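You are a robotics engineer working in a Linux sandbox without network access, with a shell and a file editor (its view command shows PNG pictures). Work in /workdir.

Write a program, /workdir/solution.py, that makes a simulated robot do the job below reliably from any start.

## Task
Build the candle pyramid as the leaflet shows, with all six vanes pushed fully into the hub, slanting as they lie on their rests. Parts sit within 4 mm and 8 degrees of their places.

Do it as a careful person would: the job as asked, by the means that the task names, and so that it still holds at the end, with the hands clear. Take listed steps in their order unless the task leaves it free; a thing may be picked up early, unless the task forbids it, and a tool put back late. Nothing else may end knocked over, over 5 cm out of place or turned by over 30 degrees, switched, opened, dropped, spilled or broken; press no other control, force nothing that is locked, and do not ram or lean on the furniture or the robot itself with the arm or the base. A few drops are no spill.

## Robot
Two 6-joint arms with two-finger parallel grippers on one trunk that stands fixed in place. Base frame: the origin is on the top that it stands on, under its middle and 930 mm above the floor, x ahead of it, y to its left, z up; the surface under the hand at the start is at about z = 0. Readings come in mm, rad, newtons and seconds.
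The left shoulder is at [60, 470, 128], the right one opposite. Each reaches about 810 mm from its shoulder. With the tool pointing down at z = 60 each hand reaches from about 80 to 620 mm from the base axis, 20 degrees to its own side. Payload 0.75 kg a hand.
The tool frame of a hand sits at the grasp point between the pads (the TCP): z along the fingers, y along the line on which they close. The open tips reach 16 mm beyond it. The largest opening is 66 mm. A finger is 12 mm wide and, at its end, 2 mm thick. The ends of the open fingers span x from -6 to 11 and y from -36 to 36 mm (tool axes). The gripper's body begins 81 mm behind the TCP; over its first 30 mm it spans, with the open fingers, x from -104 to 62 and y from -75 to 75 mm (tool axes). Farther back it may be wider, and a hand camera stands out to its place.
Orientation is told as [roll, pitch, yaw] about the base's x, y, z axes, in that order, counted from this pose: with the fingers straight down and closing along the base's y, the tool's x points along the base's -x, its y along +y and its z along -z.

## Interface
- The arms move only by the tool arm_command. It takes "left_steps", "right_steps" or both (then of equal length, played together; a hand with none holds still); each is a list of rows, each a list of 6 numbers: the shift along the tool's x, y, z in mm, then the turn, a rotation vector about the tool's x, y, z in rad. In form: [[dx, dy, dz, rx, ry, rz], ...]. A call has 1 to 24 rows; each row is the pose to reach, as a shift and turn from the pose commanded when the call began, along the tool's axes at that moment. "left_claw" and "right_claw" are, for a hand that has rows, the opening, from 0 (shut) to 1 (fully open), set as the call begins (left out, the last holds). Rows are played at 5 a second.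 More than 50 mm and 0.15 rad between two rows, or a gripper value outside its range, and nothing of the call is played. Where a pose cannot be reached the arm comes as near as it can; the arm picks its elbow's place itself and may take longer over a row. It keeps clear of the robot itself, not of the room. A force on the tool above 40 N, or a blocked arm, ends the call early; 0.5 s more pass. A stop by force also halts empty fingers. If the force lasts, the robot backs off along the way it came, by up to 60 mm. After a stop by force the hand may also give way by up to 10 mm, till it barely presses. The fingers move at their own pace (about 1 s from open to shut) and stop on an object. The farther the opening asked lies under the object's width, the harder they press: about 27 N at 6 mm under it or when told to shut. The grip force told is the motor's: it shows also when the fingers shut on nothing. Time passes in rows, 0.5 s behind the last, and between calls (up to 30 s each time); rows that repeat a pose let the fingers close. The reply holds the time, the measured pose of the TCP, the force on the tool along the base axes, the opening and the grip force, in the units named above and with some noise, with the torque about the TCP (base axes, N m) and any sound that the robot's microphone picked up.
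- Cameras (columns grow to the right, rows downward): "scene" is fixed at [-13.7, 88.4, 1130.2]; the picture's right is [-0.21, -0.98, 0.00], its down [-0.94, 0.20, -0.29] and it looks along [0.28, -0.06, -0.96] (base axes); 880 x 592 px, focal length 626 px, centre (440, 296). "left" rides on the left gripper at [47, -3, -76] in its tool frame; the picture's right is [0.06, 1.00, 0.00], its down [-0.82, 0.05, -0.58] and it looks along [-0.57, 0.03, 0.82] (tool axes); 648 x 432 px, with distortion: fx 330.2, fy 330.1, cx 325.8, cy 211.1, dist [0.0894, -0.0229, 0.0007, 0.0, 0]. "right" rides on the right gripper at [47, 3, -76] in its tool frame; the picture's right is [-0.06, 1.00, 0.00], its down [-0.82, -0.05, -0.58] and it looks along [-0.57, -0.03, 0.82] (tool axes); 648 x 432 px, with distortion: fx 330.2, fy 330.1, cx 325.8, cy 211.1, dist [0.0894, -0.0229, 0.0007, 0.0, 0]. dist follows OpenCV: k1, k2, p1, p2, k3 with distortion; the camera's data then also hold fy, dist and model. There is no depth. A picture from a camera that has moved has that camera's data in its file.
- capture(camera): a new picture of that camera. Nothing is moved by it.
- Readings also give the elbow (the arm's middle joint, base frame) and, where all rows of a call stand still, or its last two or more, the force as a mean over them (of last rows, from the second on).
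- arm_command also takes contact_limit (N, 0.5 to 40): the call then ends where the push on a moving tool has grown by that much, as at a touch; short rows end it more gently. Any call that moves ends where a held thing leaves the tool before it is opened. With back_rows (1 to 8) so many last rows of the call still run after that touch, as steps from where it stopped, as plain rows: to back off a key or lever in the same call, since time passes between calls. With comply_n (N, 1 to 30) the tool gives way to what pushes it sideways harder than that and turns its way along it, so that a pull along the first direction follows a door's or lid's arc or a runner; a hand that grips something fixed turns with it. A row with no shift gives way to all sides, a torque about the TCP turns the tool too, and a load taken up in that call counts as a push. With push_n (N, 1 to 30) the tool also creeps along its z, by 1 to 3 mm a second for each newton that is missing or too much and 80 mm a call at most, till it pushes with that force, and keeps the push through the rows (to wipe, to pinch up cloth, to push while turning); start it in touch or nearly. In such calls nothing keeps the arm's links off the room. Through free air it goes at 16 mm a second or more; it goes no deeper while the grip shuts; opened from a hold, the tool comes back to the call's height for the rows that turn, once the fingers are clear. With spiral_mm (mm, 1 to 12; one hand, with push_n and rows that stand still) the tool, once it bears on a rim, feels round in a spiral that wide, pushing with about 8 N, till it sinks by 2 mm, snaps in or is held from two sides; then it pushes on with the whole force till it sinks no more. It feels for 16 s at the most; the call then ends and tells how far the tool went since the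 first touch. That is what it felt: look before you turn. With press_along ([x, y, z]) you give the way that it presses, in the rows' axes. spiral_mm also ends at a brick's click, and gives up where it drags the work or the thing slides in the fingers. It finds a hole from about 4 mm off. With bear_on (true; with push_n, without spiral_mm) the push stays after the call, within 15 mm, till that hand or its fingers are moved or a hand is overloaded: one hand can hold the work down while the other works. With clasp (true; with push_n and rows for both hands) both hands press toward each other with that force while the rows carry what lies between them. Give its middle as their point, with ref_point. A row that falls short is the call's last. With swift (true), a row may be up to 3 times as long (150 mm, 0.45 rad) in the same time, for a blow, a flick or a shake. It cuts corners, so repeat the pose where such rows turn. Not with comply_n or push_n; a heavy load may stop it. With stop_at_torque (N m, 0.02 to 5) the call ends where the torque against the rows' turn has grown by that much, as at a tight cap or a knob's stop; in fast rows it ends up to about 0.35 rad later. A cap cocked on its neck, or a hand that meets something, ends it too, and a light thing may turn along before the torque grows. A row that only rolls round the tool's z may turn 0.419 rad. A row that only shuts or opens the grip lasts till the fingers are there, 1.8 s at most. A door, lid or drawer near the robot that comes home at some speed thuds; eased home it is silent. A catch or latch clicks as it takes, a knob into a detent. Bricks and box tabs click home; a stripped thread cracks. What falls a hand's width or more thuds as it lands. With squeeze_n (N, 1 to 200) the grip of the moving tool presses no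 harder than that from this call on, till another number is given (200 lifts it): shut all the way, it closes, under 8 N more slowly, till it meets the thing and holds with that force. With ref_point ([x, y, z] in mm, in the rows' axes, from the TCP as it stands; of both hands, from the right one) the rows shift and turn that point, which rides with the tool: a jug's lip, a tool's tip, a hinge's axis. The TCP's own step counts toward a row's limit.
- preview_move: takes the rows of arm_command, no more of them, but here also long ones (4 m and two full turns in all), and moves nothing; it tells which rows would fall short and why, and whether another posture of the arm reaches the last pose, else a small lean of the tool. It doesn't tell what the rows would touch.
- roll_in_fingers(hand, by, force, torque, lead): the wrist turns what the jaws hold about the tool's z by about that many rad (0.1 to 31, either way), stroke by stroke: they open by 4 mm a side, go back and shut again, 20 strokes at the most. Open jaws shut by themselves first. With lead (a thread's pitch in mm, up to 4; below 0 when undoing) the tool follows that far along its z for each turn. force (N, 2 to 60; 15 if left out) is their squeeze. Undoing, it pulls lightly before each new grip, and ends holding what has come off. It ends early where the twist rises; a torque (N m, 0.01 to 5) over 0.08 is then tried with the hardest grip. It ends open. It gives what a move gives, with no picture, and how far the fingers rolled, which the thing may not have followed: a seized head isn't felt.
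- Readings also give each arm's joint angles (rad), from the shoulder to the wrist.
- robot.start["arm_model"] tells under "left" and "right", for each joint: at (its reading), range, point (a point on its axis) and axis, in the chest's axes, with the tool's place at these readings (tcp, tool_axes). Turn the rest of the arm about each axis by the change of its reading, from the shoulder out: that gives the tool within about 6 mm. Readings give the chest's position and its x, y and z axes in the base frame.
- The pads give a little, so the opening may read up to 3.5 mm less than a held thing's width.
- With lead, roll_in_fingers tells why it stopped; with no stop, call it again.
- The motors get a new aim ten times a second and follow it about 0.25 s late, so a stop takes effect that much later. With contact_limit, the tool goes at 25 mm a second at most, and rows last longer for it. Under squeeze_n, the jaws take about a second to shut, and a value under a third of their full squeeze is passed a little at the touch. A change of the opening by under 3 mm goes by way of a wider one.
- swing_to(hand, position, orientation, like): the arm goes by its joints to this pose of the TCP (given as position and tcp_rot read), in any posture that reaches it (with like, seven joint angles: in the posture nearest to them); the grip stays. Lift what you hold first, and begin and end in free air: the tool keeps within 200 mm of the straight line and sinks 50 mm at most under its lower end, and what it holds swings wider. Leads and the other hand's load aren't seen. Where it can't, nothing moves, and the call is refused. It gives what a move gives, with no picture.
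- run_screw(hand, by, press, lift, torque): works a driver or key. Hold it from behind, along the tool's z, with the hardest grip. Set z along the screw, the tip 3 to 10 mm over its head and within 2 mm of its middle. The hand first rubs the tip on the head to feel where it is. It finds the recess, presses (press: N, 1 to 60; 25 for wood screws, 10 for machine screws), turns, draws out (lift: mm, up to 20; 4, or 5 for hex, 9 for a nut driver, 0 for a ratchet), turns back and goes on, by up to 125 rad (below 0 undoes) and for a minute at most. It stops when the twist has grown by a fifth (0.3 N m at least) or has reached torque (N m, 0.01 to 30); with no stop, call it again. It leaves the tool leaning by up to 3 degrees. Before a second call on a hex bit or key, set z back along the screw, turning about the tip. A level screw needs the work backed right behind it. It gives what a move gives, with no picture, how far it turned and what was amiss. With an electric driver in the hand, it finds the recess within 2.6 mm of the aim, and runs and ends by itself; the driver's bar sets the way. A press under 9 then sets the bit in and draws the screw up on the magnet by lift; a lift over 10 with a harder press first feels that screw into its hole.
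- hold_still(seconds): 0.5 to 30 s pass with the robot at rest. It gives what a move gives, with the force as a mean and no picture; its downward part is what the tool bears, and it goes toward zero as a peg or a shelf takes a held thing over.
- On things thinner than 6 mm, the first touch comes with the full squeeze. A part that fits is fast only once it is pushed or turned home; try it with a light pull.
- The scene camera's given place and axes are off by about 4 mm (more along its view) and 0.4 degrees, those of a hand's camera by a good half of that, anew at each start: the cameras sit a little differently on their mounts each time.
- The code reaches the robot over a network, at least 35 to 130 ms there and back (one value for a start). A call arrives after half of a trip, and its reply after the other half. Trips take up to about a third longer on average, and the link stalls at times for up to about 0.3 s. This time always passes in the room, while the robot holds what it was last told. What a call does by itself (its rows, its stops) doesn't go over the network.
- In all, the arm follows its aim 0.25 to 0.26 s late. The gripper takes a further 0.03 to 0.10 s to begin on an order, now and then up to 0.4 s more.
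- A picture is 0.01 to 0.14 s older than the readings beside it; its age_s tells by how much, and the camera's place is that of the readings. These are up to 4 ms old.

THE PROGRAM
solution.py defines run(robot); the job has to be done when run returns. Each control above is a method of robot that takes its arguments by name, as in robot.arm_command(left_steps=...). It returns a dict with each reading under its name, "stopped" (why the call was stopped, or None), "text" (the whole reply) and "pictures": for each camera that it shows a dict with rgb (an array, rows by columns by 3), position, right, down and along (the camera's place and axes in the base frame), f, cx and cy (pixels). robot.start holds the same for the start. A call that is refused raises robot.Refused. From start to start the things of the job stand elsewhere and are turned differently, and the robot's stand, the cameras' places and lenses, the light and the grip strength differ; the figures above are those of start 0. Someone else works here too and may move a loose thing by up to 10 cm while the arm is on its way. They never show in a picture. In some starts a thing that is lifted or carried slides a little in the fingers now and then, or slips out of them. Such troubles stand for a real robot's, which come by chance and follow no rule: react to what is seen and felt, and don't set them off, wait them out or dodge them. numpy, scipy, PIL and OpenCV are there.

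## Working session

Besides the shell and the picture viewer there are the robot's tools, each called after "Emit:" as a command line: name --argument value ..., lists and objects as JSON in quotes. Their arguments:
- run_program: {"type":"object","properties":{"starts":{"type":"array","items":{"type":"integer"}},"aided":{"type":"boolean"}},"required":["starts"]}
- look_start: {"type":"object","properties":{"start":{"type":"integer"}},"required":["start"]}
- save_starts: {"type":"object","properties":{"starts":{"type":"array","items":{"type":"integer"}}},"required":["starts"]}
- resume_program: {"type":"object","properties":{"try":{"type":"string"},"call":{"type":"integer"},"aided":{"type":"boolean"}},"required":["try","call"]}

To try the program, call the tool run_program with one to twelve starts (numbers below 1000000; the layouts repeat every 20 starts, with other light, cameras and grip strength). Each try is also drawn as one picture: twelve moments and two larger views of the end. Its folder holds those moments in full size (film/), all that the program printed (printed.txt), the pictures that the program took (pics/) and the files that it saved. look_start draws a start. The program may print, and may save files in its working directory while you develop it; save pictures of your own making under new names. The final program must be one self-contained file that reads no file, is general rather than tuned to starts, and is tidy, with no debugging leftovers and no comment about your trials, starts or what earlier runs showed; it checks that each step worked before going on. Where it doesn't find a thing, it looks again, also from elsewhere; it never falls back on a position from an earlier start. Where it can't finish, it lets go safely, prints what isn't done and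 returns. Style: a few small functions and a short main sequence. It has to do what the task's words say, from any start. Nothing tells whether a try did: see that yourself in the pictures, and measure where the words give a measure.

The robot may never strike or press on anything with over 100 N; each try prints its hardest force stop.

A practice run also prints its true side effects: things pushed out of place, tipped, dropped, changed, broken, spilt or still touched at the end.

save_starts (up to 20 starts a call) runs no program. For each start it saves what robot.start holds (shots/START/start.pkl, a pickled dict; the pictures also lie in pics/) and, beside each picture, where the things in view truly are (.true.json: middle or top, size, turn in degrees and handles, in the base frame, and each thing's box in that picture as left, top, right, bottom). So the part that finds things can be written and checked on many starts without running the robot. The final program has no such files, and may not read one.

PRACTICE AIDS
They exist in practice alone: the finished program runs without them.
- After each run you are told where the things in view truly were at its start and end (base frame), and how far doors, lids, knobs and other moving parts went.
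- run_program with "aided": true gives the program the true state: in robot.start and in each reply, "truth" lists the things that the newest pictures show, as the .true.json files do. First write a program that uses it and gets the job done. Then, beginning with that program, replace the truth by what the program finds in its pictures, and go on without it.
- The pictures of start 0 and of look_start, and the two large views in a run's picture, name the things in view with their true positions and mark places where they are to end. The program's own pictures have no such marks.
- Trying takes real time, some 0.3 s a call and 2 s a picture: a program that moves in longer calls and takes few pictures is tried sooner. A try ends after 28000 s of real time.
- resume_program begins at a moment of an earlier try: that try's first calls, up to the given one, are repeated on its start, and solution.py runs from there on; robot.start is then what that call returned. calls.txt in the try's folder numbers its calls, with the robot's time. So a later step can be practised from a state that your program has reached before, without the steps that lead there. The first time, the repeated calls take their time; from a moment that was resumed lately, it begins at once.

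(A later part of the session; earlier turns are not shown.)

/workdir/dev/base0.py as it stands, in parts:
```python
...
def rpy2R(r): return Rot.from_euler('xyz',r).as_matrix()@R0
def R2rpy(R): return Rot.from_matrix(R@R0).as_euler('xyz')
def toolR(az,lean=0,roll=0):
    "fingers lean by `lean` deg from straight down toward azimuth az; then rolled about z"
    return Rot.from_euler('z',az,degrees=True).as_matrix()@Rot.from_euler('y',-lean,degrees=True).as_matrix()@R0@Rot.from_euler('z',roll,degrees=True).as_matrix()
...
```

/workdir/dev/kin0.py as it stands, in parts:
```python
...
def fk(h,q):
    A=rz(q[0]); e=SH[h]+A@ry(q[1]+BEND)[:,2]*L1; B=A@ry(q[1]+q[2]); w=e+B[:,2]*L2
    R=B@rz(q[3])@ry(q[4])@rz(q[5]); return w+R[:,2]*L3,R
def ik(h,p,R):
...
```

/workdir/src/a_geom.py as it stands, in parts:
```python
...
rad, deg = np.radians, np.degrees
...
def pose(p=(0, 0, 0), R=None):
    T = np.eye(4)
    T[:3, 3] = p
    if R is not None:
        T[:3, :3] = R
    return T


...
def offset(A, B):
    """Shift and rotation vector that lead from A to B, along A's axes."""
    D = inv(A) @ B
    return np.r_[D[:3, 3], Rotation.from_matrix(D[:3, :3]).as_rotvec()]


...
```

```bash
cd /workdir && cat src/d_fit.py && cat dev/params.py dev/pmodel.py dev/kin0.py dev/base0.py dev/dv.py
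```

```text
# ---------------------------------------------------------------- fitting shapes to pictures

def camera_pose(picture):
    u, _, vt = np.linalg.svd(np.column_stack([picture['right'], picture['down'], picture['along']]))
    return pose(picture['position'], u @ vt)


class View(Frame):
    """A picture, the pose of its camera and the bodies that may show in it."""

    def __init__(self, picture, T, parent=None, bodies=()):
        super().__init__(T, None, parent)
        self.bodies = list(bodies)
        self.rgb = np.asarray(picture['rgb'], 'f4')
        self.log = np.log(self.rgb + 20)
        self.size = np.array(self.rgb.shape[1::-1])
        self.f = np.array([picture['f'], picture.get('fy', picture['f'])])
        self.centre = np.array([picture['cx'], picture['cy']]) - 0.5
        self.dist = np.array(picture.get('dist', np.zeros(5)), float)

    def project(self, points):
        p = apply(inv(self.world()), points)
        xy = p[..., :2] / np.maximum(p[..., 2:], 1e-3)
        k1, k2, p1, p2, k3 = self.dist
        x, y = xy[..., 0], xy[..., 1]
        r2 = np.minimum(x * x + y * y, 2.0)
        skew = np.stack([2 * p1 * x * y + p2 * (r2 + 2 * x * x), p1 * (r2 + 2 * y * y) + 2 * p2 * x * y], -1)
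        bent = xy * (1 + r2 * (k1 + r2 * (k2 + r2 * k3)))[..., None] + np.clip(skew, -0.01, 0.01)
        return bent * self.f + self.centre

    def rays(self, pixels):
        flat = ((np.reshape(pixels, (-1, 1, 2)) - self.centre) / self.f).astype(float)
        xy = cv2.undistortPoints(flat, np.eye(3), self.dist)[:, 0]
        return unit(np.c_[xy, np.ones(len(xy))]) @ self.world()[:3, :3].T

    def eye(self):
        return self.world()[:3, 3]

    def on_level(self, pixels, z):
        rays = self.rays(pixels)
        return self.eye() + rays * ((z - self.eye()[2]) / np.minimum(rays[:, 2:], -1e-3))

    def inside(self, pixels, margin=3):
        return np.all((pixels > margin) & (pixels < self.size - 1 - margin), -1)


def lookup(image, pixels):
    return cv2.remap(image, pixels[..., 0].astype('f4'), pixels[..., 1].astype('f4'), cv2.INTER_LINEAR,
                     borderMode=cv2.BORDER_REPLICATE)


def shade(material, normal):
    return LOG_COLOUR[material] + np.log(0.68 + 0.32 * np.maximum(normal[:, 2:], -0.1))


class Edges:
    """The edge points that a view should show, with the change of colour across each."""

    def __init__(self, view, subjects, wanted=None, spacing=5.0):
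        self.view, eye = view, view.eye()
        self.subjects = [b for b in view.bodies if b in subjects]
        rows = []
        for number, body in enumerate(self.subjects):
            e = body.shape.outline(apply(inv(body.world()), eye))
            T = body.world()
            p = apply(T, e[:, :3])
            a, b = view.project(p), view.project(p + 0.1 * e[:, 3:] @ T[:3, :3].T)
            gap = np.linalg.norm(b - a, axis=1) * 10 * EDGE_STEP
            share = gap / (spacing * 0.4 if wanted and body in wanted else spacing)
            keep = view.inside(a) & (np.arange(len(e)) * 0.618034 % 1 < share)
            rows.append(np.c_[np.full(len(e), number), e[:, :3], p, a, unit(b - a)[:, ::-1] * [1, -1]][keep])
        rows = np.vstack(rows + [np.zeros((0, 11))])
        if len(rows):
            distance = np.linalg.norm(rows[:, 4:7] - eye, axis=1)
            rows = rows[cast(view.bodies, eye, unit(rows[:, 4:7] - eye))[0] > distance - 0.4]
        change = np.zeros((len(rows), 3))
        if len(rows):
            pixels = rows[:, 7:9] + np.array([-2.4, -0.7, 0.7, 2.4])[:, None, None] * rows[:, 9:11]
            _, material, normal, _ = cast(view.bodies, eye, view.rays(pixels))
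            colour, material = shade(material, normal).reshape(4, -1, 3), material.reshape(4, -1)
            change = colour[2] - colour[1]
            size = np.linalg.norm(change, axis=1)
            clutter = np.linalg.norm(colour[1] - colour[0], axis=1) + np.linalg.norm(colour[3] - colour[2], axis=1)
            keep = (size > np.where(material[1] == material[2], 0.55, 0.3)) & (clutter < np.maximum(0.9 * size, 0.5))
            rows, change = rows[keep], change[keep]
        self.owner, self.local, self.normal = rows[:, 0].astype(int), rows[:, 1:4], rows[:, 9:11]
        self.change = unit(change)

    def of(self, body):
        return self.owner == (self.subjects.index(body) if body in self.subjects else -1)

    def points(self):
        T = np.array([b.world() for b in self.subjects] + [np.eye(4)])[self.owner]
        return np.einsum('nij,nj->ni', T[:, :3, :3], self.local) + T[:, :3, 3]

    def motion(self, frames):
        """The points' pixels, and how these move with each frame's six freedoms."""
        p = self.points()
        pixels = self.view.project(p)
        slope = np.stack([self.view.project(p + 0.01 * d) - pixels for d in np.eye(3)], -1) * 100
        J = np.zeros((len(p), 2, 6 * len(frames)))
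        for k, frame in enumerate(frames):
            rides = np.array([frame in b.chain() for b in self.subjects] + [False])[self.owner]
            sign = rides.astype(float) - (frame in self.view.chain())
            if sign.any():
                T = frame.world()
                along = slope @ T[:3, :3] * sign[:, None, None]
                J[:, :, 6 * k:6 * k + 6] = np.concatenate([along, np.cross(apply(inv(T), p)[:, None], along)], 2)
        return pixels, J

    def search(self, reach):
        """Find each point's edge along its normal, to a part of a pixel."""
        pixels = self.view.project(self.points())
        self.found, self.weight = pixels, np.zeros(len(pixels))
        if not len(pixels):
            return
        s = np.arange(-2 * reach - 4, 2 * reach + 5) / 2
        line = pixels[:, None] + s[:, None] * self.normal[:, None]
        aside = self.normal[:, None, ::-1] * [1, -1]
        rgb = sum(lookup(self.view.rgb, line + k * aside) for k in (-0.8, 0, 0.8)) / 3
        log = np.log(rgb + 20)
        jump = log[:, 6:] - log[:, :-6]
        strength = np.einsum('nsk,nk->ns', jump, self.change)
        strength *= np.clip((abs(strength) / (np.linalg.norm(jump, axis=2) + 1e-6) - 0.2) / 0.5, 0, 1)
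        s = s[3:-3]
        slope = np.einsum('nsk,nk->ns', rgb[:, 5:-1] - rgb[:, 1:-5], self.change)
        peak = (slope[:, 1:-1] >= slope[:, :-2]) & (slope[:, 1:-1] > slope[:, 2:])
        merit = peak * np.sqrt(np.maximum(strength[:, 1:-1], 0)) * (1 - 0.5 * (s[1:-1] / reach) ** 2)
        k, n = merit.argmax(1) + 1, np.arange(len(pixels))
        a, b, c = slope[n, k - 1], slope[n, k], slope[n, k + 1]
        shift = s[k] + 0.25 * np.clip((a - c) / np.minimum(a - 2 * b + c, -1e-6), -1, 1)
        self.found = pixels + shift[:, None] * self.normal
        self.weight = np.clip((strength[n, k] - 0.07) / 0.2, 0, 1) * (merit.max(1) > 0)

    def misses(self):
        return np.sum((self.found - self.view.project(self.points())) * self.normal, 1)


def spread(shift, tilt):
    """Standard deviations of a pose from mm and degrees."""
    return np.diag(np.r_[np.broadcast_to(shift, 3), rad(np.broadcast_to(tilt, 3))] + 1e-6)


class Fit:
    """Moves the free frames, each within its spread, till the subjects' edges lie on those in the views."""

    def __init__(self, views, subjects, free):
        self.views, self.subjects, self.frames = views, subjects, list(free)
        self.prior = [f.T.copy() for f in self.frames]
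        self.root = np.zeros((6 * len(free),) * 2)
        for k, f in enumerate(self.frames):
            self.root[6 * k:6 * k + 6, 6 * k:6 * k + 6] = free[f]
        self.x = np.zeros(len(self.root))

    def set(self, x):
        self.x = x
        for f, T, v in zip(self.frames, self.prior, (self.root @ x).reshape(-1, 6)):
            f.T = T @ step(v)

    def sample(self, spacing=5.0):
        self.edges = [Edges(v, self.subjects, self.frames, spacing) for v in self.views]

    def sweep(self, width=2.5, budget=5000):
        """Try a grid over the freedoms that move the edges most; returns the grid's step in pixels."""
        self.sample(9.0)
        sets = [(e, *e.motion(self.frames)) for e in self.edges if len(e.owner)]
        if not sets:
            return 0
        A = np.vstack([J.reshape(-1, len(self.x)) for _, _, J in sets]) @ self.root
        size, modes = np.linalg.eigh(A.T @ A / (len(A) / 2))
        size, pitch = np.sqrt(np.maximum(size, 1e-12)), 2.0
        while np.prod(2 * np.floor(width * size / pitch) + 1) > budget:
            pitch *= 1.1
        ticks = [np.arange(-n, n + 1) * pitch / s for s, n in zip(size, np.floor(width * size / pitch))]
        grid = np.array(list(itertools.product(*ticks))) @ modes.T
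        score, count = np.zeros(len(grid)), 0
        for e, pixels, J in sets:
            soft = cv2.GaussianBlur(e.view.log, (0, 0), pitch * 0.5)
            slopes = np.dstack([np.gradient(soft, axis=1), np.gradient(soft, axis=0)]).reshape(-1, 6) * (pitch + 1)
            want = (e.normal[:, :, None] * e.change[:, None]).reshape(-1, 6).astype('f4')
            for i in range(0, len(pixels), 1 + len(pixels) // 400):
                at = np.clip(pixels[i] + 0.5 + grid @ (J[i] @ self.root).T, 0, e.view.size - 1).astype(int)
                g = slopes[at[:, 1] * e.view.size[0] + at[:, 0]]
                power = np.sum(g * g, 1)
                score += np.maximum(g @ want[i], 0) ** 2 / (power + 0.02)
                count += 1
        self.set(self.x + grid[np.argmax(score / count - 0.004 * np.sum((grid + self.x) ** 2, 1))])
        return pitch

    def solve(self, softness):
        for _ in range(4):
            H, g = np.eye(len(self.x)), -self.x
            for e in self.edges:
                pixels, J = e.motion(self.frames)
                A = np.einsum('nk,nkj->nj', e.normal, J) @ self.root
                miss = np.sum((e.found - pixels) * e.normal, 1)
                w = e.weight / (1 + (miss / softness) ** 2) ** 2 / max(softness, 1.0) ** 2
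                H, g = H + A.T @ (A * w[:, None]), g + A.T @ (w * miss)
            self.set(self.x + np.linalg.solve(H, g))
        self.covariance = self.root @ np.linalg.inv(H) @ self.root.T

    def refine(self, reaches=(8, 5, 3, 2)):
        for reach in reaches:
            self.sample()
            for _ in range(2):
                for e in self.edges:
                    e.search(reach)
                self.solve(reach * 0.5)
        return self

    def support(self, *bodies):
        """The share and the number of the bodies' edge points that the pictures bear out."""
        good = np.concatenate([((e.weight > 0.15) & (abs(e.misses()) < 1.1))[e.of(b)]
                               for e in self.edges for b in bodies])
        return (good.mean() if len(good) else 0.0), int(good.sum())

    def doubt(self, frame):
        k = 6 * self.frames.index(frame)
        return self.covariance[k:k + 6, k:k + 6]
P={'base_r': 105, 'base_top': 32, 'ring_at': 88, 'ring_ro': 10, 'ring_ri': 6.8, 'ring_top': 41, 'bear_r': 16, 'bear_top': 36, 'bear_h': 3.1, 'hole_at': 85, 'hole_r': 6, 'mat_x0': -150, 'mat_x1': 215, 'mat_y0': -375, 'mat_y1': 375, 'pr_x0': -110, 'pr_x1': 110, 'pr_y0': 330, 'pr_y1': 360, 'pr_top': 25.8, 'tb_x': -70, 'tb_y': 205, 'tb_w': 30, 'tb_top': 28, 'tb_h': 3.2, 'sr_x0': 115, 'sr_x1': 145, 'sr_y0': -270, 'sr_y1': -110, 'sr_top': 23.9, 'sr_h': 4.382, 'lab_x0': -146.238, 'lab_x1': -131.997, 'lab_y0': -65.344, 'lab_y1': 65.156, 'cr_x': 112, 'cr_y': 215, 'cr_l': 100, 'cr_w': 13, 'cr_c': 6, 'cr_h': 6.215, 'cr_m': 3.464, 'cr_at': 85, 'tt_r': 55.9, 'tt_z0': 15, 'tt_z1': 23.4, 'tt_s': 2.813, 'tt_at': 38, 'tt_h': 4.076, 'tt_tip': 2.564, 'tt_tr': 0.192, 'v_x': -100, 'v_y': -130, 'v_z': 30, 'v_sw': 3.944, 'v_sh': 3.602, 'v_sl': 41.767, 'v_b0': 36.143, 'v_w0': 8.964, 'v_b1':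 98.104, 'v_w1': 19.864, 'v_w2': 12.958, 'v_t': 1.098, 'v_a': 29.408, 'hub_r': 21.877, 'hub_h': 22, 'hub_k': 7.679, 'hub_kc': 2.747, 'hub_kr': 4.947, 'so_w': 4.29, 'so_z0': 7.371, 'so_z1': 15.068, 's_pr': 4, 's_pl': 9, 's_tr': 2.5, 's_tl': 1.5, 's_r0': 9.524, 's_z0': 9, 's_r1': 9.366, 's_z1': 10, 's_r2': 9.61, 's_z2': 27.223, 's_r3': 9.062, 's_z3': 33.078, 's_r4': 4.487, 's_z4': 41.379, 's_hr': 6.499, 's_hz': 43.885, 's_br': 9.418, 's_b0': 51, 's_b1': 51.302, 's_cr': 5.578, 'p_pr': 5.989, 'p_pl': 10.967, 'p_tr': 4.345, 'p_tl': 1.943, 'p_r': 9.995, 'p_z1': 20.973, 'p_n1': 26.131, 'p_nr': 6.895, 'p_b': 33.352, 'p_br': 10.149, 'p_n2': 41.122, 'p_z2': 44.724, 'p_sr': 9.947, 'fx1': 8.225, 'fx0': -1.846, 'fz1': 16, 'fz0': 16, 'fy0': -0.022, 'ft': 1.5, 'fb0': -27.341, 'fb1': 22.465, 'fyi': 7.059, 'fyo': 32.638, 'kx': 15.474, 'kz': -46.879, 'kr': 9.626, 'ky': 29.977, 'vox': 0.194, 'voy': -0.076, 'voz': 0, 'vob': 0.313, 'voc': -0.518, 'hox': -0.095, 'hoy': -0.312, 'hoc': -0.397, 'cox': 0, 'coy': 0, 'coc': 0, 'toc': -0.034, 's0x': 0.117, 's0y': -0.019, 's1x': 0.201, 's1y': -0.162, 's2x': 0.068, 's2y': -0.259, 'mat_z': 11, 'r_s0': 2.452, 'r_s1': 11.847, 'r_w': 8.007, 'r_i': 5.068, 'r_top': 28.108, 'q_s0': 85.476, 'q_s1': 94.997, 'q_y0': -22.985, 'q_y1': -19.244, 'q_top': 23.256, 'u_y0': 3.519, 'u_y1': 11.857, 'u_top': 33.093}
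def build(P):
    g=type('G',(),P); S={}
    kit=Shape()
    kit.box('table',(-420,420),(-1100,900),(-20,0),edges=False)
    kit.box('mat',(g.mat_x0,g.mat_x1),(g.mat_y0,g.mat_y1),(0,g.mat_z)); kit.box('mat',(g.mat_x0+1.5,g.mat_x1-1.5),(g.mat_y0+1.5,g.mat_y1-1.5),(0,12),edges=False)
    for i in range(3):
        for j in range(2):
            T=pose([-100+70*i,-130-132*j,0],rot(-np.pi/2*Z))
            kit.box('pine',(g.r_s0,g.r_s1),(-g.r_w,g.r_w),(12,26),T)
            for a,b in ((-g.r_w,-g.r_i),(g.r_i,g.r_w)): kit.box('pine',(g.r_s0,g.r_s1),(a,b),(26,g.r_top),T)
            kit.box('pine',(g.q_s0,g.q_s1),(g.q_y0,g.q_y1),(12,g.q_top),T)
            kit.box('pine',(g.q_s0,g.q_s1),(g.u_y0,g.u_y1),(12,g.u_top),T)
    kit.box('paper',(g.lab_x0,g.lab_x1),(g.lab_y0,g.lab_y1),(12,12.1))
    kit.box('pine',(g.pr_x0,g.pr_x1),(g.pr_y0,g.pr_y1),(12,g.pr_top))
    kit.box('pine',(g.tb_x-g.tb_w,g.tb_x+g.tb_w),(g.tb_y-g.tb_w,g.tb_y+g.tb_w),(12,g.tb_top)); kit.hole(g.tb_x,g.tb_y,g.tb_top,g.tb_h,'knot')
    kit.box('pine',(g.sr_x0,g.sr_x1),(g.sr_y0,g.sr_y1),(12,g.sr_top))
    for y in (-130,-190,-250): kit.hole(130,y,g.sr_top,g.sr_h,'knot')
    S['kit']=kit
    b=Shape().lathe('walnut',[(g.base_r,12),(g.base_r,g.base_top)]).lathe('brass',[(g.bear_r,g.base_top),(g.bear_r,g.bear_top)])
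    b.hole(0,0,g.bear_top,g.bear_h)
    for k in range(4):
        x,y,_=g.ring_at*level(k*np.pi/2); b.lathe('brass',[(g.ring_ro,g.base_top),(g.ring_ro,g.ring_top)],pose([x,y,0])); b.hole(x,y,g.ring_top,g.ring_ri)
        x,y,_=g.hole_at*level(k*np.pi/2+np.pi/4); b.hole(x,y,g.base_top,g.hole_r)
    S['base']=b
    c=Shape(); l,w,k=g.cr_l,g.cr_w,g.cr_c
    for a in (0,np.pi/2):
        c.prism('walnut',[(l,w-k),(l-k,w),(k-l,w),(-l,w-k),(-l,k-w),(k-l,-w),(l-k,-w),(l,k-w)],0,12,turn(a*Z))
    for k in range(4): c.hole(*(g.cr_at*level(k*np.pi/2))[:2],12,g.cr_h)
    c.hole(0,0,12,g.cr_m); S['cross']=c
    t=Shape().lathe('green',[(g.tt_r,g.tt_z0),(g.tt_r,g.tt_z1)]).lathe('steel',[(1,0),(g.tt_s,3),(g.tt_s,g.tt_z0)]).lathe('steel',[(g.tt_s,g.tt_z1),(g.tt_s,157-g.tt_tip),(g.tt_tr,157)])
    for k in range(3): t.hole(*(g.tt_at*level(k*2*np.pi/3))[:2],g.tt_z1,g.tt_h)
    S['tt']=t
    v=Shape().box('pine',(0,g.v_sl),(-g.v_sw,g.v_sw),(-g.v_sh,g.v_sh))
    v.prism('pine',[(g.v_b0,-g.v_w0),(g.v_b1,-g.v_w1),(110,-g.v_w2),(110,g.v_w2),(g.v_b1,g.v_w1),(g.v_b0,g.v_w0)],-g.v_t,g.v_t,turn(rad(g.v_a)*X))
    S['vane']=v
    h=Shape().prism('red',[(g.hub_r/np.cos(np.pi/6)*level(np.pi/6+k*np.pi/3))[:2] for k in range(6)],0,g.hub_h).lathe('red',[(g.hub_k,g.hub_h),(g.hub_k,40-g.hub_kc),(g.hub_kr,40)])
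    for k in range(6): h.box('socket',(g.so_z0,g.so_z1),(-g.so_w,g.so_w),(g.hub_r-.02,g.hub_r+.02),turn(k*np.pi/3*Z)@turn(-np.pi/2*Y))
    S['hub']=h
    s=Shape().lathe('pine',[(g.s_tr,0),(g.s_pr,g.s_tl),(g.s_pr,g.s_z0)]).lathe('red',[(g.s_r0,g.s_z0),(g.s_r1,g.s_z1),(g.s_r2,g.s_z2),(g.s_r3,g.s_z3),(g.s_r4,g.s_z4)])
    s.lathe('pine',[(g.s_r4,g.s_z4),(g.s_hr,g.s_hz-1.5),(g.s_hr,g.s_hz+1.5),(g.s_hr-1,g.s_b0)]).lathe('black',[(g.s_br,g.s_b0),(g.s_br,g.s_b1),(g.s_cr,g.s_b1),(g.s_cr,60)])
    S['singer']=s
    half=[(g.p_tr,0),(g.p_pr,g.p_tl),(g.p_pr,g.p_pl),(g.p_r,g.p_pl),(g.p_r,g.p_z1),(g.p_nr,g.p_n1),(g.p_br,g.p_b-2),(g.p_br,g.p_b+2),(g.p_nr,g.p_n2),(g.p_sr,g.p_z2)]
    S['pillar']=Shape().lathe('pine',half+[(r,132-z) for r,z in half[::-1]])
    for n,k in (('vane','vo'),('hub','ho'),('cross','co'),('tt','to')): S[n]=moved(S[n],step(np.array([P.get(k+a,0)*f for a,f in zip('xyzabc',[1,1,1,.02,.02,.02])])))
    for i in range(3): S[f'singer{i}']=moved(S['singer'],pose([P.get(f's{i}x',0),P.get(f's{i}y',0),0]))
    return S
def moved(s,T):
    o=Shape(); R=T[:3,:3]
    o.cones=np.c_[apply(T,s.cones[:,:3]),s.cones[:,3:6]@R.T,s.cones[:,6:]]; o.planes=s.planes@inv(T); o.balls=np.c_[apply(T,s.balls[:,:3]),s.balls[:,3:]]; o.edges=np.c_[apply(T,s.edges[:,:3]),s.edges[:,3:]@R.T]
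    return o
def finger(P,s):
    g=type('G',(),P); f=Shape(); m=np.array([1,s,1])
    c=np.array([(g.fx1,g.fy0,g.fz1),(g.fx0,g.fy0,g.fz0),(g.fx1,g.fy0+g.ft,g.fz1),(g.fx0,g.fy0+g.ft,g.fz0),(g.fb1,g.fyi,-55),(g.fb0,g.fyi,-55),(g.fb1,g.fyo,-55),(g.fb0,g.fyo,-55)])*m
    f.block('robot',c); f.line(c[0],c[1]); f.line(c[1],c[5]); f.line(c[2],c[6])
    f.lathe('robot',[(g.kr,g.fyi),(g.kr,g.ky)],pose([g.kx,0,g.kz])@turn(-s*np.pi/2*X),edges=False)
    return f
def rx(a): c,s=np.cos(a),np.sin(a); return np.array([[1,0,0],[0,c,-s],[0,s,c]])
def ry(a): c,s=np.cos(a),np.sin(a); return np.array([[c,0,s],[0,1,0],[-s,0,c]])
def rz(a): c,s=np.cos(a),np.sin(a); return np.array([[c,-s,0],[s,c,0],[0,0,1]])
SH={'left':np.array([60,470,128.]),'right':np.array([60,-470,128.])}
L1,L2,L3,BEND=305.85,300.,199.75,np.arctan2(59.55,300)
LO=np.array([-3.05,-1.81,.035,-3.05,-1.83,-3.05]);HI=np.array([3.05,1.22,3.1,3.05,2.19,3.05])
def getq(r,h):
    q=np.delete(np.array(r[h+'_joint angles']),2)
    return q*([-1,1,1,-1,1,-1] if h=='left' else 1)
def fk(h,q):
    A=rz(q[0]); e=SH[h]+A@ry(q[1]+BEND)[:,2]*L1; B=A@ry(q[1]+q[2]); w=e+B[:,2]*L2
    R=B@rz(q[3])@ry(q[4])@rz(q[5]); return w+R[:,2]*L3,R
def ik(h,p,R):
    w=np.array(p)-R[:,2]*L3-SH[h]; d=np.linalg.norm(w)
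    if d>L1+L2-3: return None
    q1=np.arctan2(w[1],w[0]); e=np.arccos((d*d-L1*L1-L2*L2)/(2*L1*L2))
    q2=np.arctan2(np.hypot(w[0],w[1]),w[2])-np.arctan2(L2*np.sin(e),L1+L2*np.cos(e))-BEND; q3=e+BEND
    M=(rz(q1)@ry(q2+q3)).T@R
    q=np.array([q1,q2,q3,np.arctan2(M[1,2],M[0,2]),np.arccos(M[2,2]),np.arctan2(M[2,1],-M[2,0])])
    return q if np.all(q>LO) and np.all(q<HI) else None
import numpy as np, time, pickle, cv2
from scipy.spatial.transform import Rotation as Rot
R0=np.diag([-1.,1,-1])
def rpy2R(r): return Rot.from_euler('xyz',r).as_matrix()@R0
def R2rpy(R): return Rot.from_matrix(R@R0).as_euler('xyz')
def toolR(az,lean=0,roll=0):
    "fingers lean by `lean` deg from straight down toward azimuth az; then rolled about z"
    return Rot.from_euler('z',az,degrees=True).as_matrix()@Rot.from_euler('y',-lean,degrees=True).as_matrix()@R0@Rot.from_euler('z',roll,degrees=True).as_matrix()
def cam_pose(p,az,down,dist):
    "tool pose whose camera looks at p from dist, with view azimuth az and depression down"
    R=toolR(az,90-down-35)
    al=R@np.array([-.57,0,.82]); c=np.array(p)-al*dist
    return c-R@np.array([47,0,-76]),R
import sys,pickle,time,json,glob
sys.path.insert(0,'/workdir/dev')
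for f in ('src/a_geom.py','src/b_shape.py','src/d_fit.py','dev/pmodel.py','dev/params.py'): exec(open('/workdir/'+f).read())
np.set_printoptions(precision=2,suppress=True,linewidth=170)
def draw(e,scale=1,crop=None):
    im=e.view.rgb.astype('u1'); x0=y0=0
    if crop: x0,y0,x1,y1=crop; im=im[y0:y1,x0:x1]
    im=cv2.resize(im,None,fx=scale,fy=scale,interpolation=cv2.INTER_CUBIC)
    px=e.view.project(e.points()); good=(e.weight>.15)&(abs(e.misses())<1.1) if hasattr(e,'found') else np.ones(len(px),bool)
    for p,g_ in zip(px,good):
        q=(p-[x0,y0]+.5)*scale-.5
        cv2.circle(im,(int(q[0]*16),int(q[1]*16)),16,(0,255,0) if g_ else (0,80,255),-1,cv2.LINE_AA,4)
    return im
def sheet(ims,out,cols=3):
    h=max(i.shape[0] for i in ims); w=max(i.shape[1] for i in ims)
    W=np.zeros((h*((len(ims)+cols-1)//cols),w*cols,3),'u1')
    for k,i in enumerate(ims): W[k//cols*h:k//cols*h+i.shape[0],k%cols*w:k%cols*w+i.shape[1]]=i
    cv2.imwrite(out,W[...,::-1])
R0=np.diag([-1.,1,-1])
def read_pose(r,h): return pose(r[h+'_position'],Rotation.from_euler('xyz',r[h+'_tcp_rot']).as_matrix()@R0)
def parfit(fits,names,rebuild,P,reach=3,soft=1.0,sig=1.0,it=2):
    """fits: list of Fit (already sampled); rebuild(P) swaps shapes in the bodies. Gauss-Newton on named params."""
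    for _ in range(it):
        rebuild(P); sets=[]
        for F in fits:
            F.refine((reach,)); sets.append(F)
        def locals_():
            out={}
            for F in fits:
                for e in F.edges:
                    for b in e.subjects:
                        if e.of(b).any(): out[id(e),id(b)]=b.shape.outline(apply(inv(b.world()),e.view.eye()))[:,:3]
            return out
        base=locals_(); idx={}
        from scipy.spatial import cKDTree
        for F in fits:
            for e in F.edges:
                for b in e.subjects:
                    if (id(e),id(b)) in base: idx[id(e),id(b)]=cKDTree(base[id(e),id(b)]).query(e.local[e.of(b)])[1]
        D={id(e):np.zeros((len(e.owner),len(names))) for F in fits for e in F.edges}
        for k,n in enumerate(names):
            Q=dict(P); Q[n]+=1e-3; rebuild(Q); new=locals_()
            for F in fits:
                for e in F.edges:
                    p0=e.view.project(e.points()); keep=e.local.copy()
                    for b in e.subjects:
                        key=id(e),id(b)
                        if key in base and new[key].shape==base[key].shape: e.local[e.of(b)]+=(new[key]-base[key])[idx[key]]
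                    D[id(e)][:,k]=np.clip(np.sum((e.view.project(e.points())-p0)*e.normal,1)*1e3,-30,30); e.local=keep
        rebuild(P); H=np.eye(len(names))/sig**2; g=np.zeros(len(names))
        for F in fits:
            As,Bs,ws,ms=[],[],[],[]
            for e in F.edges:
                px,J=e.motion(F.frames); As.append(np.einsum('nk,nkj->nj',e.normal,J)@F.root); Bs.append(D[id(e)])
                m=e.misses(); ms.append(m); ws.append(e.weight/(1+(m/soft)**2)**2)
            A,B,w,m=np.vstack(As),np.vstack(Bs),np.concatenate(ws),np.concatenate(ms)
            Haa=np.linalg.inv(np.eye(A.shape[1])+A.T@(A*w[:,None])); Hab=A.T@(B*w[:,None])
            H+=B.T@(B*w[:,None])-Hab.T@Haa@Hab; g+=B.T@(w*m)-Hab.T@Haa@(A.T@(w*m)-F.x)
        d=np.linalg.solve(H,g)
        for n,x in zip(names,d): P[n]=round(float(P[n]+x),3)
    rebuild(P); sd=np.sqrt(np.diag(np.linalg.inv(H)))
    print(' '.join(f'{n}={P[n]:.2f}({s:.2f})' for n,s in zip(names,sd)))
def saveP(P): open('/workdir/dev/params.py','w').write('P='+repr(P)+'\n')
```

```bash
cd /workdir && cat solution.py && cat dev/t3.py dev/t6.py
```

```text
import itertools

import cv2
import numpy as np
from scipy.spatial import ConvexHull
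from scipy.spatial.transform import Rotation

rad, deg = np.radians, np.degrees
X, Y, Z = np.eye(3)


# ---------------------------------------------------------------- poses (4 x 4, mm)

def unit(v):
    return v / np.maximum(np.linalg.norm(v, axis=-1, keepdims=True), 1e-12)


def norm(v):
    return float(np.linalg.norm(v))


def wrap(angle, period=2 * np.pi):
    return (angle + period / 2) % period - period / 2


def pose(p=(0, 0, 0), R=None):
    T = np.eye(4)
    T[:3, 3] = p
    if R is not None:
        T[:3, :3] = R
    return T


def rot(v):
    return cv2.Rodrigues(np.asarray(v, float))[0]


def turn(v):
    return pose(R=rot(v))


def inv(T):
    return pose(-T[:3, :3].T @ T[:3, 3], T[:3, :3].T)


def apply(T, points):
    return np.asarray(points, float) @ T[:3, :3].T + T[:3, 3]


def step(v):
    """The pose for a shift and a rotation vector."""
    return pose(v[:3], rot(v[3:]))


def offset(A, B):
    """Shift and rotation vector that lead from A to B, along A's axes."""
    D = inv(A) @ B
    return np.r_[D[:3, 3], Rotation.from_matrix(D[:3, :3]).as_rotvec()]


def shifted(T, v):
    return pose(T[:3, 3] + v, T[:3, :3])


def rot_between(a, b):
    axis = np.cross(a, b)
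    if norm(axis) < 1e-9 and a @ b < 0:
        return rot(np.pi * unit(np.cross(a, [0.6, 0.8, 0.01])))
    return rot(unit(axis) * np.arctan2(norm(axis), a @ b))


def angle_between(a, b):
    return deg(np.arctan2(norm(np.cross(a, b)), a @ b))


def heading(v):
    return np.arctan2(v[1], v[0])


def level(angle):
    return np.array([np.cos(angle), np.sin(angle), 0.0])
import numpy as np, time, pickle, cv2
from scipy.spatial.transform import Rotation as Rot
R0=np.diag([-1.,1,-1])
def rpy2R(r): return Rot.from_euler('xyz',r).as_matrix()@R0
def R2rpy(R): return Rot.from_matrix(R@R0).as_euler('xyz')
def toolR(az,lean=0,roll=0):
    "fingers lean by `lean` deg from straight down toward azimuth az; then rolled about z"
    return Rot.from_euler('z',az,degrees=True).as_matrix()@Rot.from_euler('y',-lean,degrees=True).as_matrix()@R0@Rot.from_euler('z',roll,degrees=True).as_matrix()
def cam_pose(p,az,down,dist):
    "tool pose whose camera looks at p from dist, with view azimuth az and depression down"
    R=toolR(az,90-down-35)
    al=R@np.array([-.57,0,.82]); c=np.array(p)-al*dist
    return c-R@np.array([47,0,-76]),R
def rx(a): c,s=np.cos(a),np.sin(a); return np.array([[1,0,0],[0,c,-s],[0,s,c]])
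def ry(a): c,s=np.cos(a),np.sin(a); return np.array([[c,0,s],[0,1,0],[-s,0,c]])
def rz(a): c,s=np.cos(a),np.sin(a); return np.array([[c,-s,0],[s,c,0],[0,0,1]])
SH={'left':np.array([60,470,128.]),'right':np.array([60,-470,128.])}
L1,L2,L3,BEND=305.85,300.,199.75,np.arctan2(59.55,300)
LO=np.array([-3.05,-1.81,.035,-3.05,-1.83,-3.05]);HI=np.array([3.05,1.22,3.1,3.05,2.19,3.05])
def getq(r,h):
    q=np.delete(np.array(r[h+'_joint angles']),2)
    return q*([-1,1,1,-1,1,-1] if h=='left' else 1)
def fk(h,q):
    A=rz(q[0]); e=SH[h]+A@ry(q[1]+BEND)[:,2]*L1; B=A@ry(q[1]+q[2]); w=e+B[:,2]*L2
    R=B@rz(q[3])@ry(q[4])@rz(q[5]); return w+R[:,2]*L3,R
def ik(h,p,R):
    w=np.array(p)-R[:,2]*L3-SH[h]; d=np.linalg.norm(w)
    if d>L1+L2-3: return None
    q1=np.arctan2(w[1],w[0]); e=np.arccos((d*d-L1*L1-L2*L2)/(2*L1*L2))
    q2=np.arctan2(np.hypot(w[0],w[1]),w[2])-np.arctan2(L2*np.sin(e),L1+L2*np.cos(e))-BEND; q3=e+BEND
    M=(rz(q1)@ry(q2+q3)).T@R
    q=np.array([q1,q2,q3,np.arctan2(M[1,2],M[0,2]),np.arccos(M[2,2]),np.arctan2(M[2,1],-M[2,0])])
    return q if np.all(q>LO) and np.all(q<HI) else None
def run(robot):
    h='right'; LOG=[]
    K=lambda q: pose(*fk(h,q))
    robot.swing_to(hand='left',position=[300,450,300],orientation=[0,0,0])
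    p,R=[300,-30,200],toolR(60,20)
    q=q0=ik(h,p,R); cmd=T0=K(q)
    r=robot.swing_to(hand=h,position=p,orientation=[float(x) for x in R2rpy(R)])
    print(robot.preview_move(right_steps=[[0,0,10,0,0,0],[0,0,500,0,0,0]]))
    def log(tag,r):
        m=ik(h,r[h+'_position'],rpy2R(r[h+'_tcp_rot'])); LOG.append((tag,r['time'],q.copy(),m,np.array(r[h+'_position'])-p,r[h+'_wrist_force'],r[h+'_moment']))
    def to(qs,tag):
        nonlocal cmd,q
        r=robot.arm_command(right_steps=[offset(cmd,K(x)).tolist() for x in qs]); q=qs[-1]; cmd=K(q); log(tag,r)
    at=lambda v: ik(h,np.array(p)+v,R)
    mode=int(abs(robot.start['left_position'][0]*10))%1000
    print(mode)
    if robot.start['left_position'][0]>340:
        for i in range(5): to([at([0,0,z]) for z in (15,30,30,20,10,0,0,0)],'rep')
        for i in range(6): to([at([.4*i,0,z]) for z in (15,30,30,20,10,0,0,0)],'shift')
        for i in range(4): to([at([0,0,z]) for z in (15,30,30,26,22,18,15,12,10,8,6,4,2,1,0,0,0)],'slow')
        D=rad([.6,1.2,1,.4,.4,.7])
        for i in range(6): to([q0+rad(.05*i)+D*a for a in (1.5,1.5,-1.2,-1.2,1,1,-.8,-.8,.6,.6,-.4,-.4,0,0)],'dith')
    else:
        D=rad([.6,1.2,1,.4,.4,.7])
        for j in range(5):
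            to([q0+D*a for a in (1.5,1.5,-1.2,-1.2,1,1,-.8,-.8,.6,.6,-.4,-.4,0,0)],'dith')
            for i in range(12): to([q+rad([.06,.1,.1,.06,.06][j])*np.eye(6)[j]]*2,'j%d'%j)
    pickle.dump(LOG,open('log.pkl','wb'))
exec(open('/workdir/dev/dv.py').read())
L=pickle.load(open('runs/004_start17/log.pkl','rb'))
S=build(P); B=np.array([310,40,0.]); W=pose(B)
body={}
def add(k,n,T): body[k]=Frame(W@T,S[n]); body[k].kind=n
add('kit','kit',pose()); add('base','base',pose()); add('cross','cross',pose([112,215,12],rot(np.pi/4*Z)))
add('tt','tt',pose([-70,205,15.5],rot(-np.pi/2*Z)))
for i in range(4): add(f'p{i}','pillar',pose([-90+60*i,345,15]))
for i in range(3):
    for j in range(2): add(f'v{i}{j}','vane',pose([-100+70*i,-130-132*j,30],rot(-np.pi/2*Z)))
add('hub','hub',pose([133-310,-205-40,0],rot(rad(-20)*Z)))
for i,p in enumerate([(442,-8,12),(260,-384,0),(402,-212,12)]): add(f's{i}',f'singer{i}',pose(np.array(p)-B))
FG={s:finger(P,s) for s in (1,-1)}
def mount_of(h,ids):
    e=L[ids[0]]; m=Frame(inv(read_pose(e['r'],h))@camera_pose(e['pic'])); views=[];sub=[]
    for i in ids:
        e=L[i]; b=[Frame(pose([0,s*e['r'][h+'_gripper_width']/2,0]),FG[s]) for s in (1,-1)]; sub+=b; views.append(View(e['pic'],np.eye(4),m,b))
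    F=Fit(views,sub,{m:spread([1.5,1.5,2.5],.2)}); F.sweep(); F.refine(); print(h,F.support(*sub),offset(F.prior[0],m.T),np.sqrt(np.diag(F.doubt(m)))); return m.T
MT={'right':mount_of('right',[22,23,24,26,5,8]),'left':mount_of('left',[27,28,29,37])}
fits=[]
try: saved=pickle.load(open('/tmp/hands.pkl','rb'))
except: saved={}
for i,e in enumerate(L[:42]):
    h=e['h']; hand=Frame(read_pose(e['r'],h))
    fb=[Frame(pose([0,s*e['r'][h+'_gripper_width']/2,0]),FG[s],hand) for s in (1,-1)]
    v=View(e['pic'],MT[h],hand,list(body.values())+fb)
    F=Fit([v],list(body.values()),{hand:spread(6,3)}); t=time.time()
    if i in saved: F.set(saved[i])
    else:
        p=F.sweep(); p2=F.sweep(.6); F.refine()
    F.refine((3,))
    o=offset(F.prior[0],hand.T)
    if __name__=='__main__': print(i,e['tag'],h,'%.2f %d'%F.support(*F.subjects),o[:3],deg(o[3:]),'%.1fs'%(time.time()-t))
    fits.append(F)
def rebuild(P):
    S=build(P)
    for b in body.values(): b.shape=S[b.kind]
if __name__=='__main__': sheet([draw(fits[i].edges[0]) for i in (0,4,10,12,20,27,34,37,41)],'/tmp/a.png')
exec(open('/workdir/dev/dv.py').read())
exec(open('/workdir/dev/kin0.py').read())
D=pickle.load(open('/tmp/kin.pkl','rb'))
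def feats(h,q,J,lag):
    p,R=fk(h,q); f={}
    f['off']=(J*rad(1),3)
    f['basep']=(np.vstack([R.T,np.zeros((3,3))]),5)
    f['baser']=(np.array([np.r_[R.T@np.cross(a,p-SH[h]),R.T@a] for a in (X,Y)]).T*rad(1),1)
    f['toolp']=(np.eye(6)[:,:3],3); f['toolr']=(np.eye(6)[:,3:5]*rad(1),.5)
    A=rz(q[0]); u=A@ry(q[1]+BEND)[:,2]; v=A@ry(q[1]+q[2])[:,2]; w=R[:,2]; rr=A[:,0]
    f['len']=(np.array([np.r_[R.T@a,0,0,0] for a in (u,v)]).T,2)
    t3=v@rr*1+w@rr*.25; t2=u@rr*1.6+t3
    f['grav']=(np.c_[J[:,1]*t2,J[:,2]*t3,J[:,3]*(np.cross(w,-Z)@v),J[:,4]*(np.cross(w,-Z)@(R@J[3:,4]))]*rad(1),1)
    f['back']=(J*np.clip(deg(lag-rad(np.array([0,1,.5,0,0,0])))/.2,-1,1)*rad(1),.3)
    f['scale']=(J*(q-[0,0,1.5,0,1.3,0])*rad(1),.5)
    return f
for h in ('right','left'):
  for use in (['off'],['off','basep'],['off','basep','toolp'],['off','basep','baser'],['off','basep','grav'],['off','basep','baser','toolp','toolr','len'],['off','basep','baser','toolp','toolr','len','grav'],['off','basep','baser','toolp','toolr','len','grav','back'],['off','basep','baser','toolp','toolr','len','grav','scale']):
    d=[x for x in D if x[0]==h and abs(x[4]).max()>0]
    Fs=[feats(h,q,J,lag) for _,q,o,C,lag,J in d]
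    A=[np.hstack([f[k][0] for k in use]) for f in Fs]; sig=np.concatenate([[Fs[0][k][1]]*Fs[0][k][0].shape[1] for k in use])
    H=np.diag(1/sig**2.);g=0
    for a,x in zip(A,d):
        Wi=np.linalg.inv(x[3]+spread(.2,.05)**2); H=H+a.T@Wi@a; g=g+a.T@Wi@x[2]
    th=np.linalg.solve(H,g); res=np.array([x[2]-a@th for a,x in zip(A,d)]); res[:,3:]=deg(res[:,3:])
    print(h,'+'.join(use),'rms',res.std(0),'\n     ',th)
```

View /workdir/start0/pics/000_scene.png

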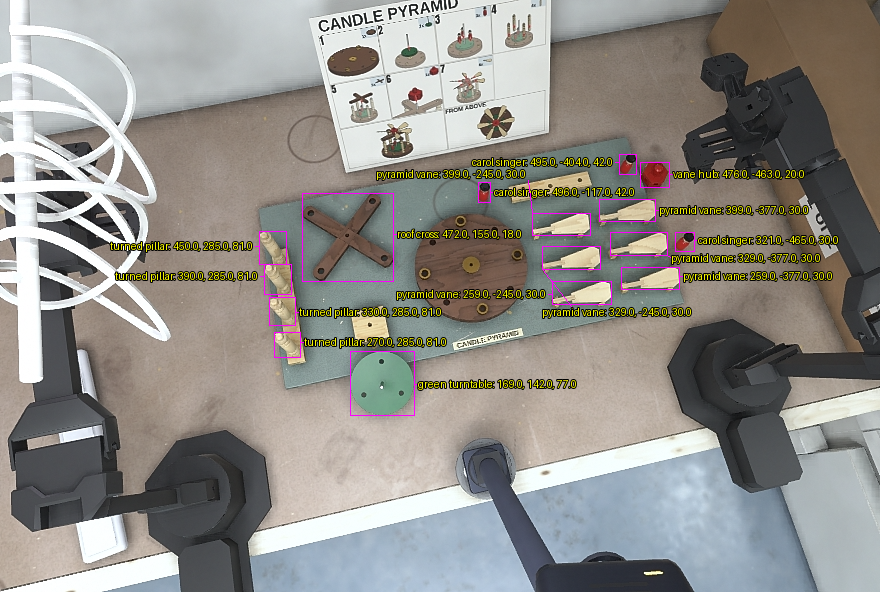

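```bash
cd /workdir && ls runs/004_start17 runs/004_start17/pics | head -70; cat shots/0/pics/000_scene.true.json | head -c 2500; ls runs/007_start17 runs/007_start3; tail -5 runs/007_start17/printed.txt
```

```text
runs/004_start17:
calls.txt
film
film.png
log.pkl
pics
printed.txt
solution.py

runs/004_start17/pics:
000_left.json
000_left.png
000_right.json
000_right.png
000_scene.json
000_scene.png
006_right.json
006_right.png
009_right.json
009_right.png
013_right.json
013_right.png
016_right.json
016_right.png
020_right.json
020_right.png
023_right.json
023_right.png
027_right.json
027_right.png
030_right.json
030_right.png
034_right.json
034_right.png
037_right.json
037_right.png
041_right.json
041_right.png
044_right.json
044_right.png
048_right.json
048_right.png
051_right.json
051_right.png
055_right.json
055_right.png
061_right.json
061_right.png
069_right.json
069_right.png
077_right.json
077_right.png
086_right.json
086_right.png
094_right.json
094_right.png
103_right.json
103_right.png
111_right.json
111_right.png
124_right.json
124_right.png
126_right.json
126_right.png
129_right.json
129_right.png
131_right.json
131_right.png
133_right.json
133_right.png
{"time_s": 0.0, "things": [{"name": "green turntable", "centre": [169.0, 142.0, 77.0], "size": [112.0, 112.0, 157.0], "yaw": 110.0, "tilt": 13, "foot_top_z": [-14.0, 169.0], "box": [350, 351, 414, 415]}, {"name": "carol singer", "centre": [496.0, -117.0, 42.0], "size": [20.0, 20.0, 60.0], "yaw": -167.0, "tilt": 0, "foot_top_z": [12.0, 72.0], "box": [478, 182, 490, 202]}, {"name": "carol singer", "centre": [321.0, -465.0, 30.0], "size": [20.0, 20.0, 60.0], "yaw": -101.0, "tilt": 0, "foot_top_z": [0.0, 60.0], "box": [675, 232, 694, 251]}, {"name": "carol singer", "centre": [495.0, -404.0, 42.0], "size": [20.0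, 20.0, 60.0], "yaw": -89.0, "tilt": 0, "foot_top_z": [12.0, 72.0], "box": [619, 154, 636, 174]}, {"name": "turned pillar", "centre": [270.0, 285.0, 81.0], "size": [20.0, 20.0, 132.0], "yaw": -90.0, "tilt": 0, "foot_top_z": [15.0, 147.0], "box": [274, 332, 300, 357]}, {"name": "turned pillar", "centre": [330.0, 285.0, 81.0], "size": [20.0, 20.0, 132.0], "yaw": -90.0, "tilt": 0, "foot_top_z": [15.0, 147.0], "box": [269, 297, 295, 325]}, {"name": "turned pillar", "centre": [390.0, 285.0, 81.0], "size": [20.0, 20.0, 132.0], "yaw": -90.0, "tilt": 0, "foot_top_z": [15.0, 147.0], "box": [264, 264, 291, 294]}, {"name": "turned pillar", "centre": [450.0, 285.0, 81.0], "size": [20.0, 20.0, 132.0], "yaw": -90.0, "tilt": 0, "foot_top_z": [15.0, 147.0], "box": [259, 231, 286, 264]}, {"name": "roof cross", "centre": [472.0, 155.0, 18.0], "size": [200.0, 200.0, 12.0], "yaw": -45.0, "tilt": 0, "foot_top_z": [12.0, 24.0], "box": [302, 193, 393, 281]}, {"name": "vane hub", "centre": [476.0, -463.0, 20.0], "size": [44.0, 51.0, 40.0], "yaw": -11.0, "tilt": 0, "foot_top_z": [0.0, 40.0], "box": [640, 162, 669, 187]}, {"name": "pyramid vane", "centre": [259.0, -245.0, 30.0], "size": [110.0, 36.0, 23.0], "yaw": -91.0, "tilt": 0, "foot_top_z": [18.0, 41.0], "box": [552, 281, 611, 304]}, {"name": "pyramid vane", "centre": [259.0, -377.0, 30.0], "size": [110.0, 36.0, 23.0], "yaw": -91.0, "tilt": 0, "foot_top_z": [18.0, 41.0], "box": [621, 267, 679, 289]}, {"name": "pyramid vane", "centre": [329.0, -245.0, 30.0], "size": [110.0, 36.0, 23.0], "yaw": -91.0, "tilt": 0, "foot_top_z": [18.0, 41.0], "box": [542, 246, 600, 269]}, {"name": "pyramid vane", "centre": [329.0, -377.0, 30.0], "size": [110.0, 36.0, 23.0], "yaw": -91.0, "tilt": 0, "foot_top_z": [18.0, 41.0], "box": [610, 232, 667, 255]}, {"name":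 "pyramid vane", "centre": [399.0, -245.0, 30.0], "size": [110.0, 36.0, 23.0], "yaw"runs/007_start17:
calls.txt
film
film.png
pics
printed.txt
solution.py

runs/007_start3:
calls.txt
film
film.png
pics
printed.txt
solution.py
           ~~~~~~~~~~~~^^
Refused: row 3 steps farther than a row can; nothing moved
```

```bash
cd /workdir && cat > dev/e_fric.py <<'EOF'
def run(robot):
    h='right'; LOG=[]
    K=lambda q: pose(*fk(h,q))
    robot.swing_to(hand='left',position=[300,450,300],orientation=[0,0,0])
    p,R=[300,-30,200],toolR(60,20)
    q=q0=ik(h,p,R); cmd=T0=K(q)
    r=robot.swing_to(hand=h,position=p,orientation=[float(x) for x in R2rpy(R)])
    print(r['text'])
    def log(tag,r):
        m=ik(h,r[h+'_position'],rpy2R(r[h+'_tcp_rot'])); LOG.append((tag,r['time'],q.copy(),m,np.array(r[h+'_position'])-p,r[h+'_wrist_force'],r[h+'_moment']))
    def to(qs,tag):
        nonlocal cmd,q
        r=robot.arm_command(right_steps=[offset(cmd,K(x)).tolist() for x in qs]); q=qs[-1]; cmd=K(q); log(tag,r)
    at=lambda v: ik(h,np.array(p)+v,R)
    D=rad([.5,1.0,.8,.35,.35,.6])
    W=(1.3,1.3,-1.1,-1.1,.9,.9,-.7,-.7,.5,.5,-.3,-.3,0,0)
    try:
      if robot.start['left_position'][0]>340:
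        for i in range(5): to([at([0,0,z]) for z in (15,30,30,20,10,0,0,0)],'rep')
        for i in range(6): to([at([.4*i,0,z]) for z in (15,30,30,20,10,0,0,0)],'shift')
        for i in range(4): to([at([0,0,z]) for z in (15,30,30,26,22,18,15,12,10,8,6,4,2,1,0,0,0)],'slow')
        for i in range(6): to([q0+rad(.05*i)+D*a for a in W],'dith')
      else:
        for j in range(6):
            to([q0+D*a for a in W],'dith')
            for i in range(12): to([q+rad([.06,.1,.1,.06,.06,.1][j])*np.eye(6)[j]]*2,'j%d'%j)
    finally:
      pickle.dump(LOG,open('log.pkl','wb'))
EOF
cat src/a_geom.py dev/base0.py dev/kin0.py dev/e_fric.py > solution.py
```

```text
(no output)
```

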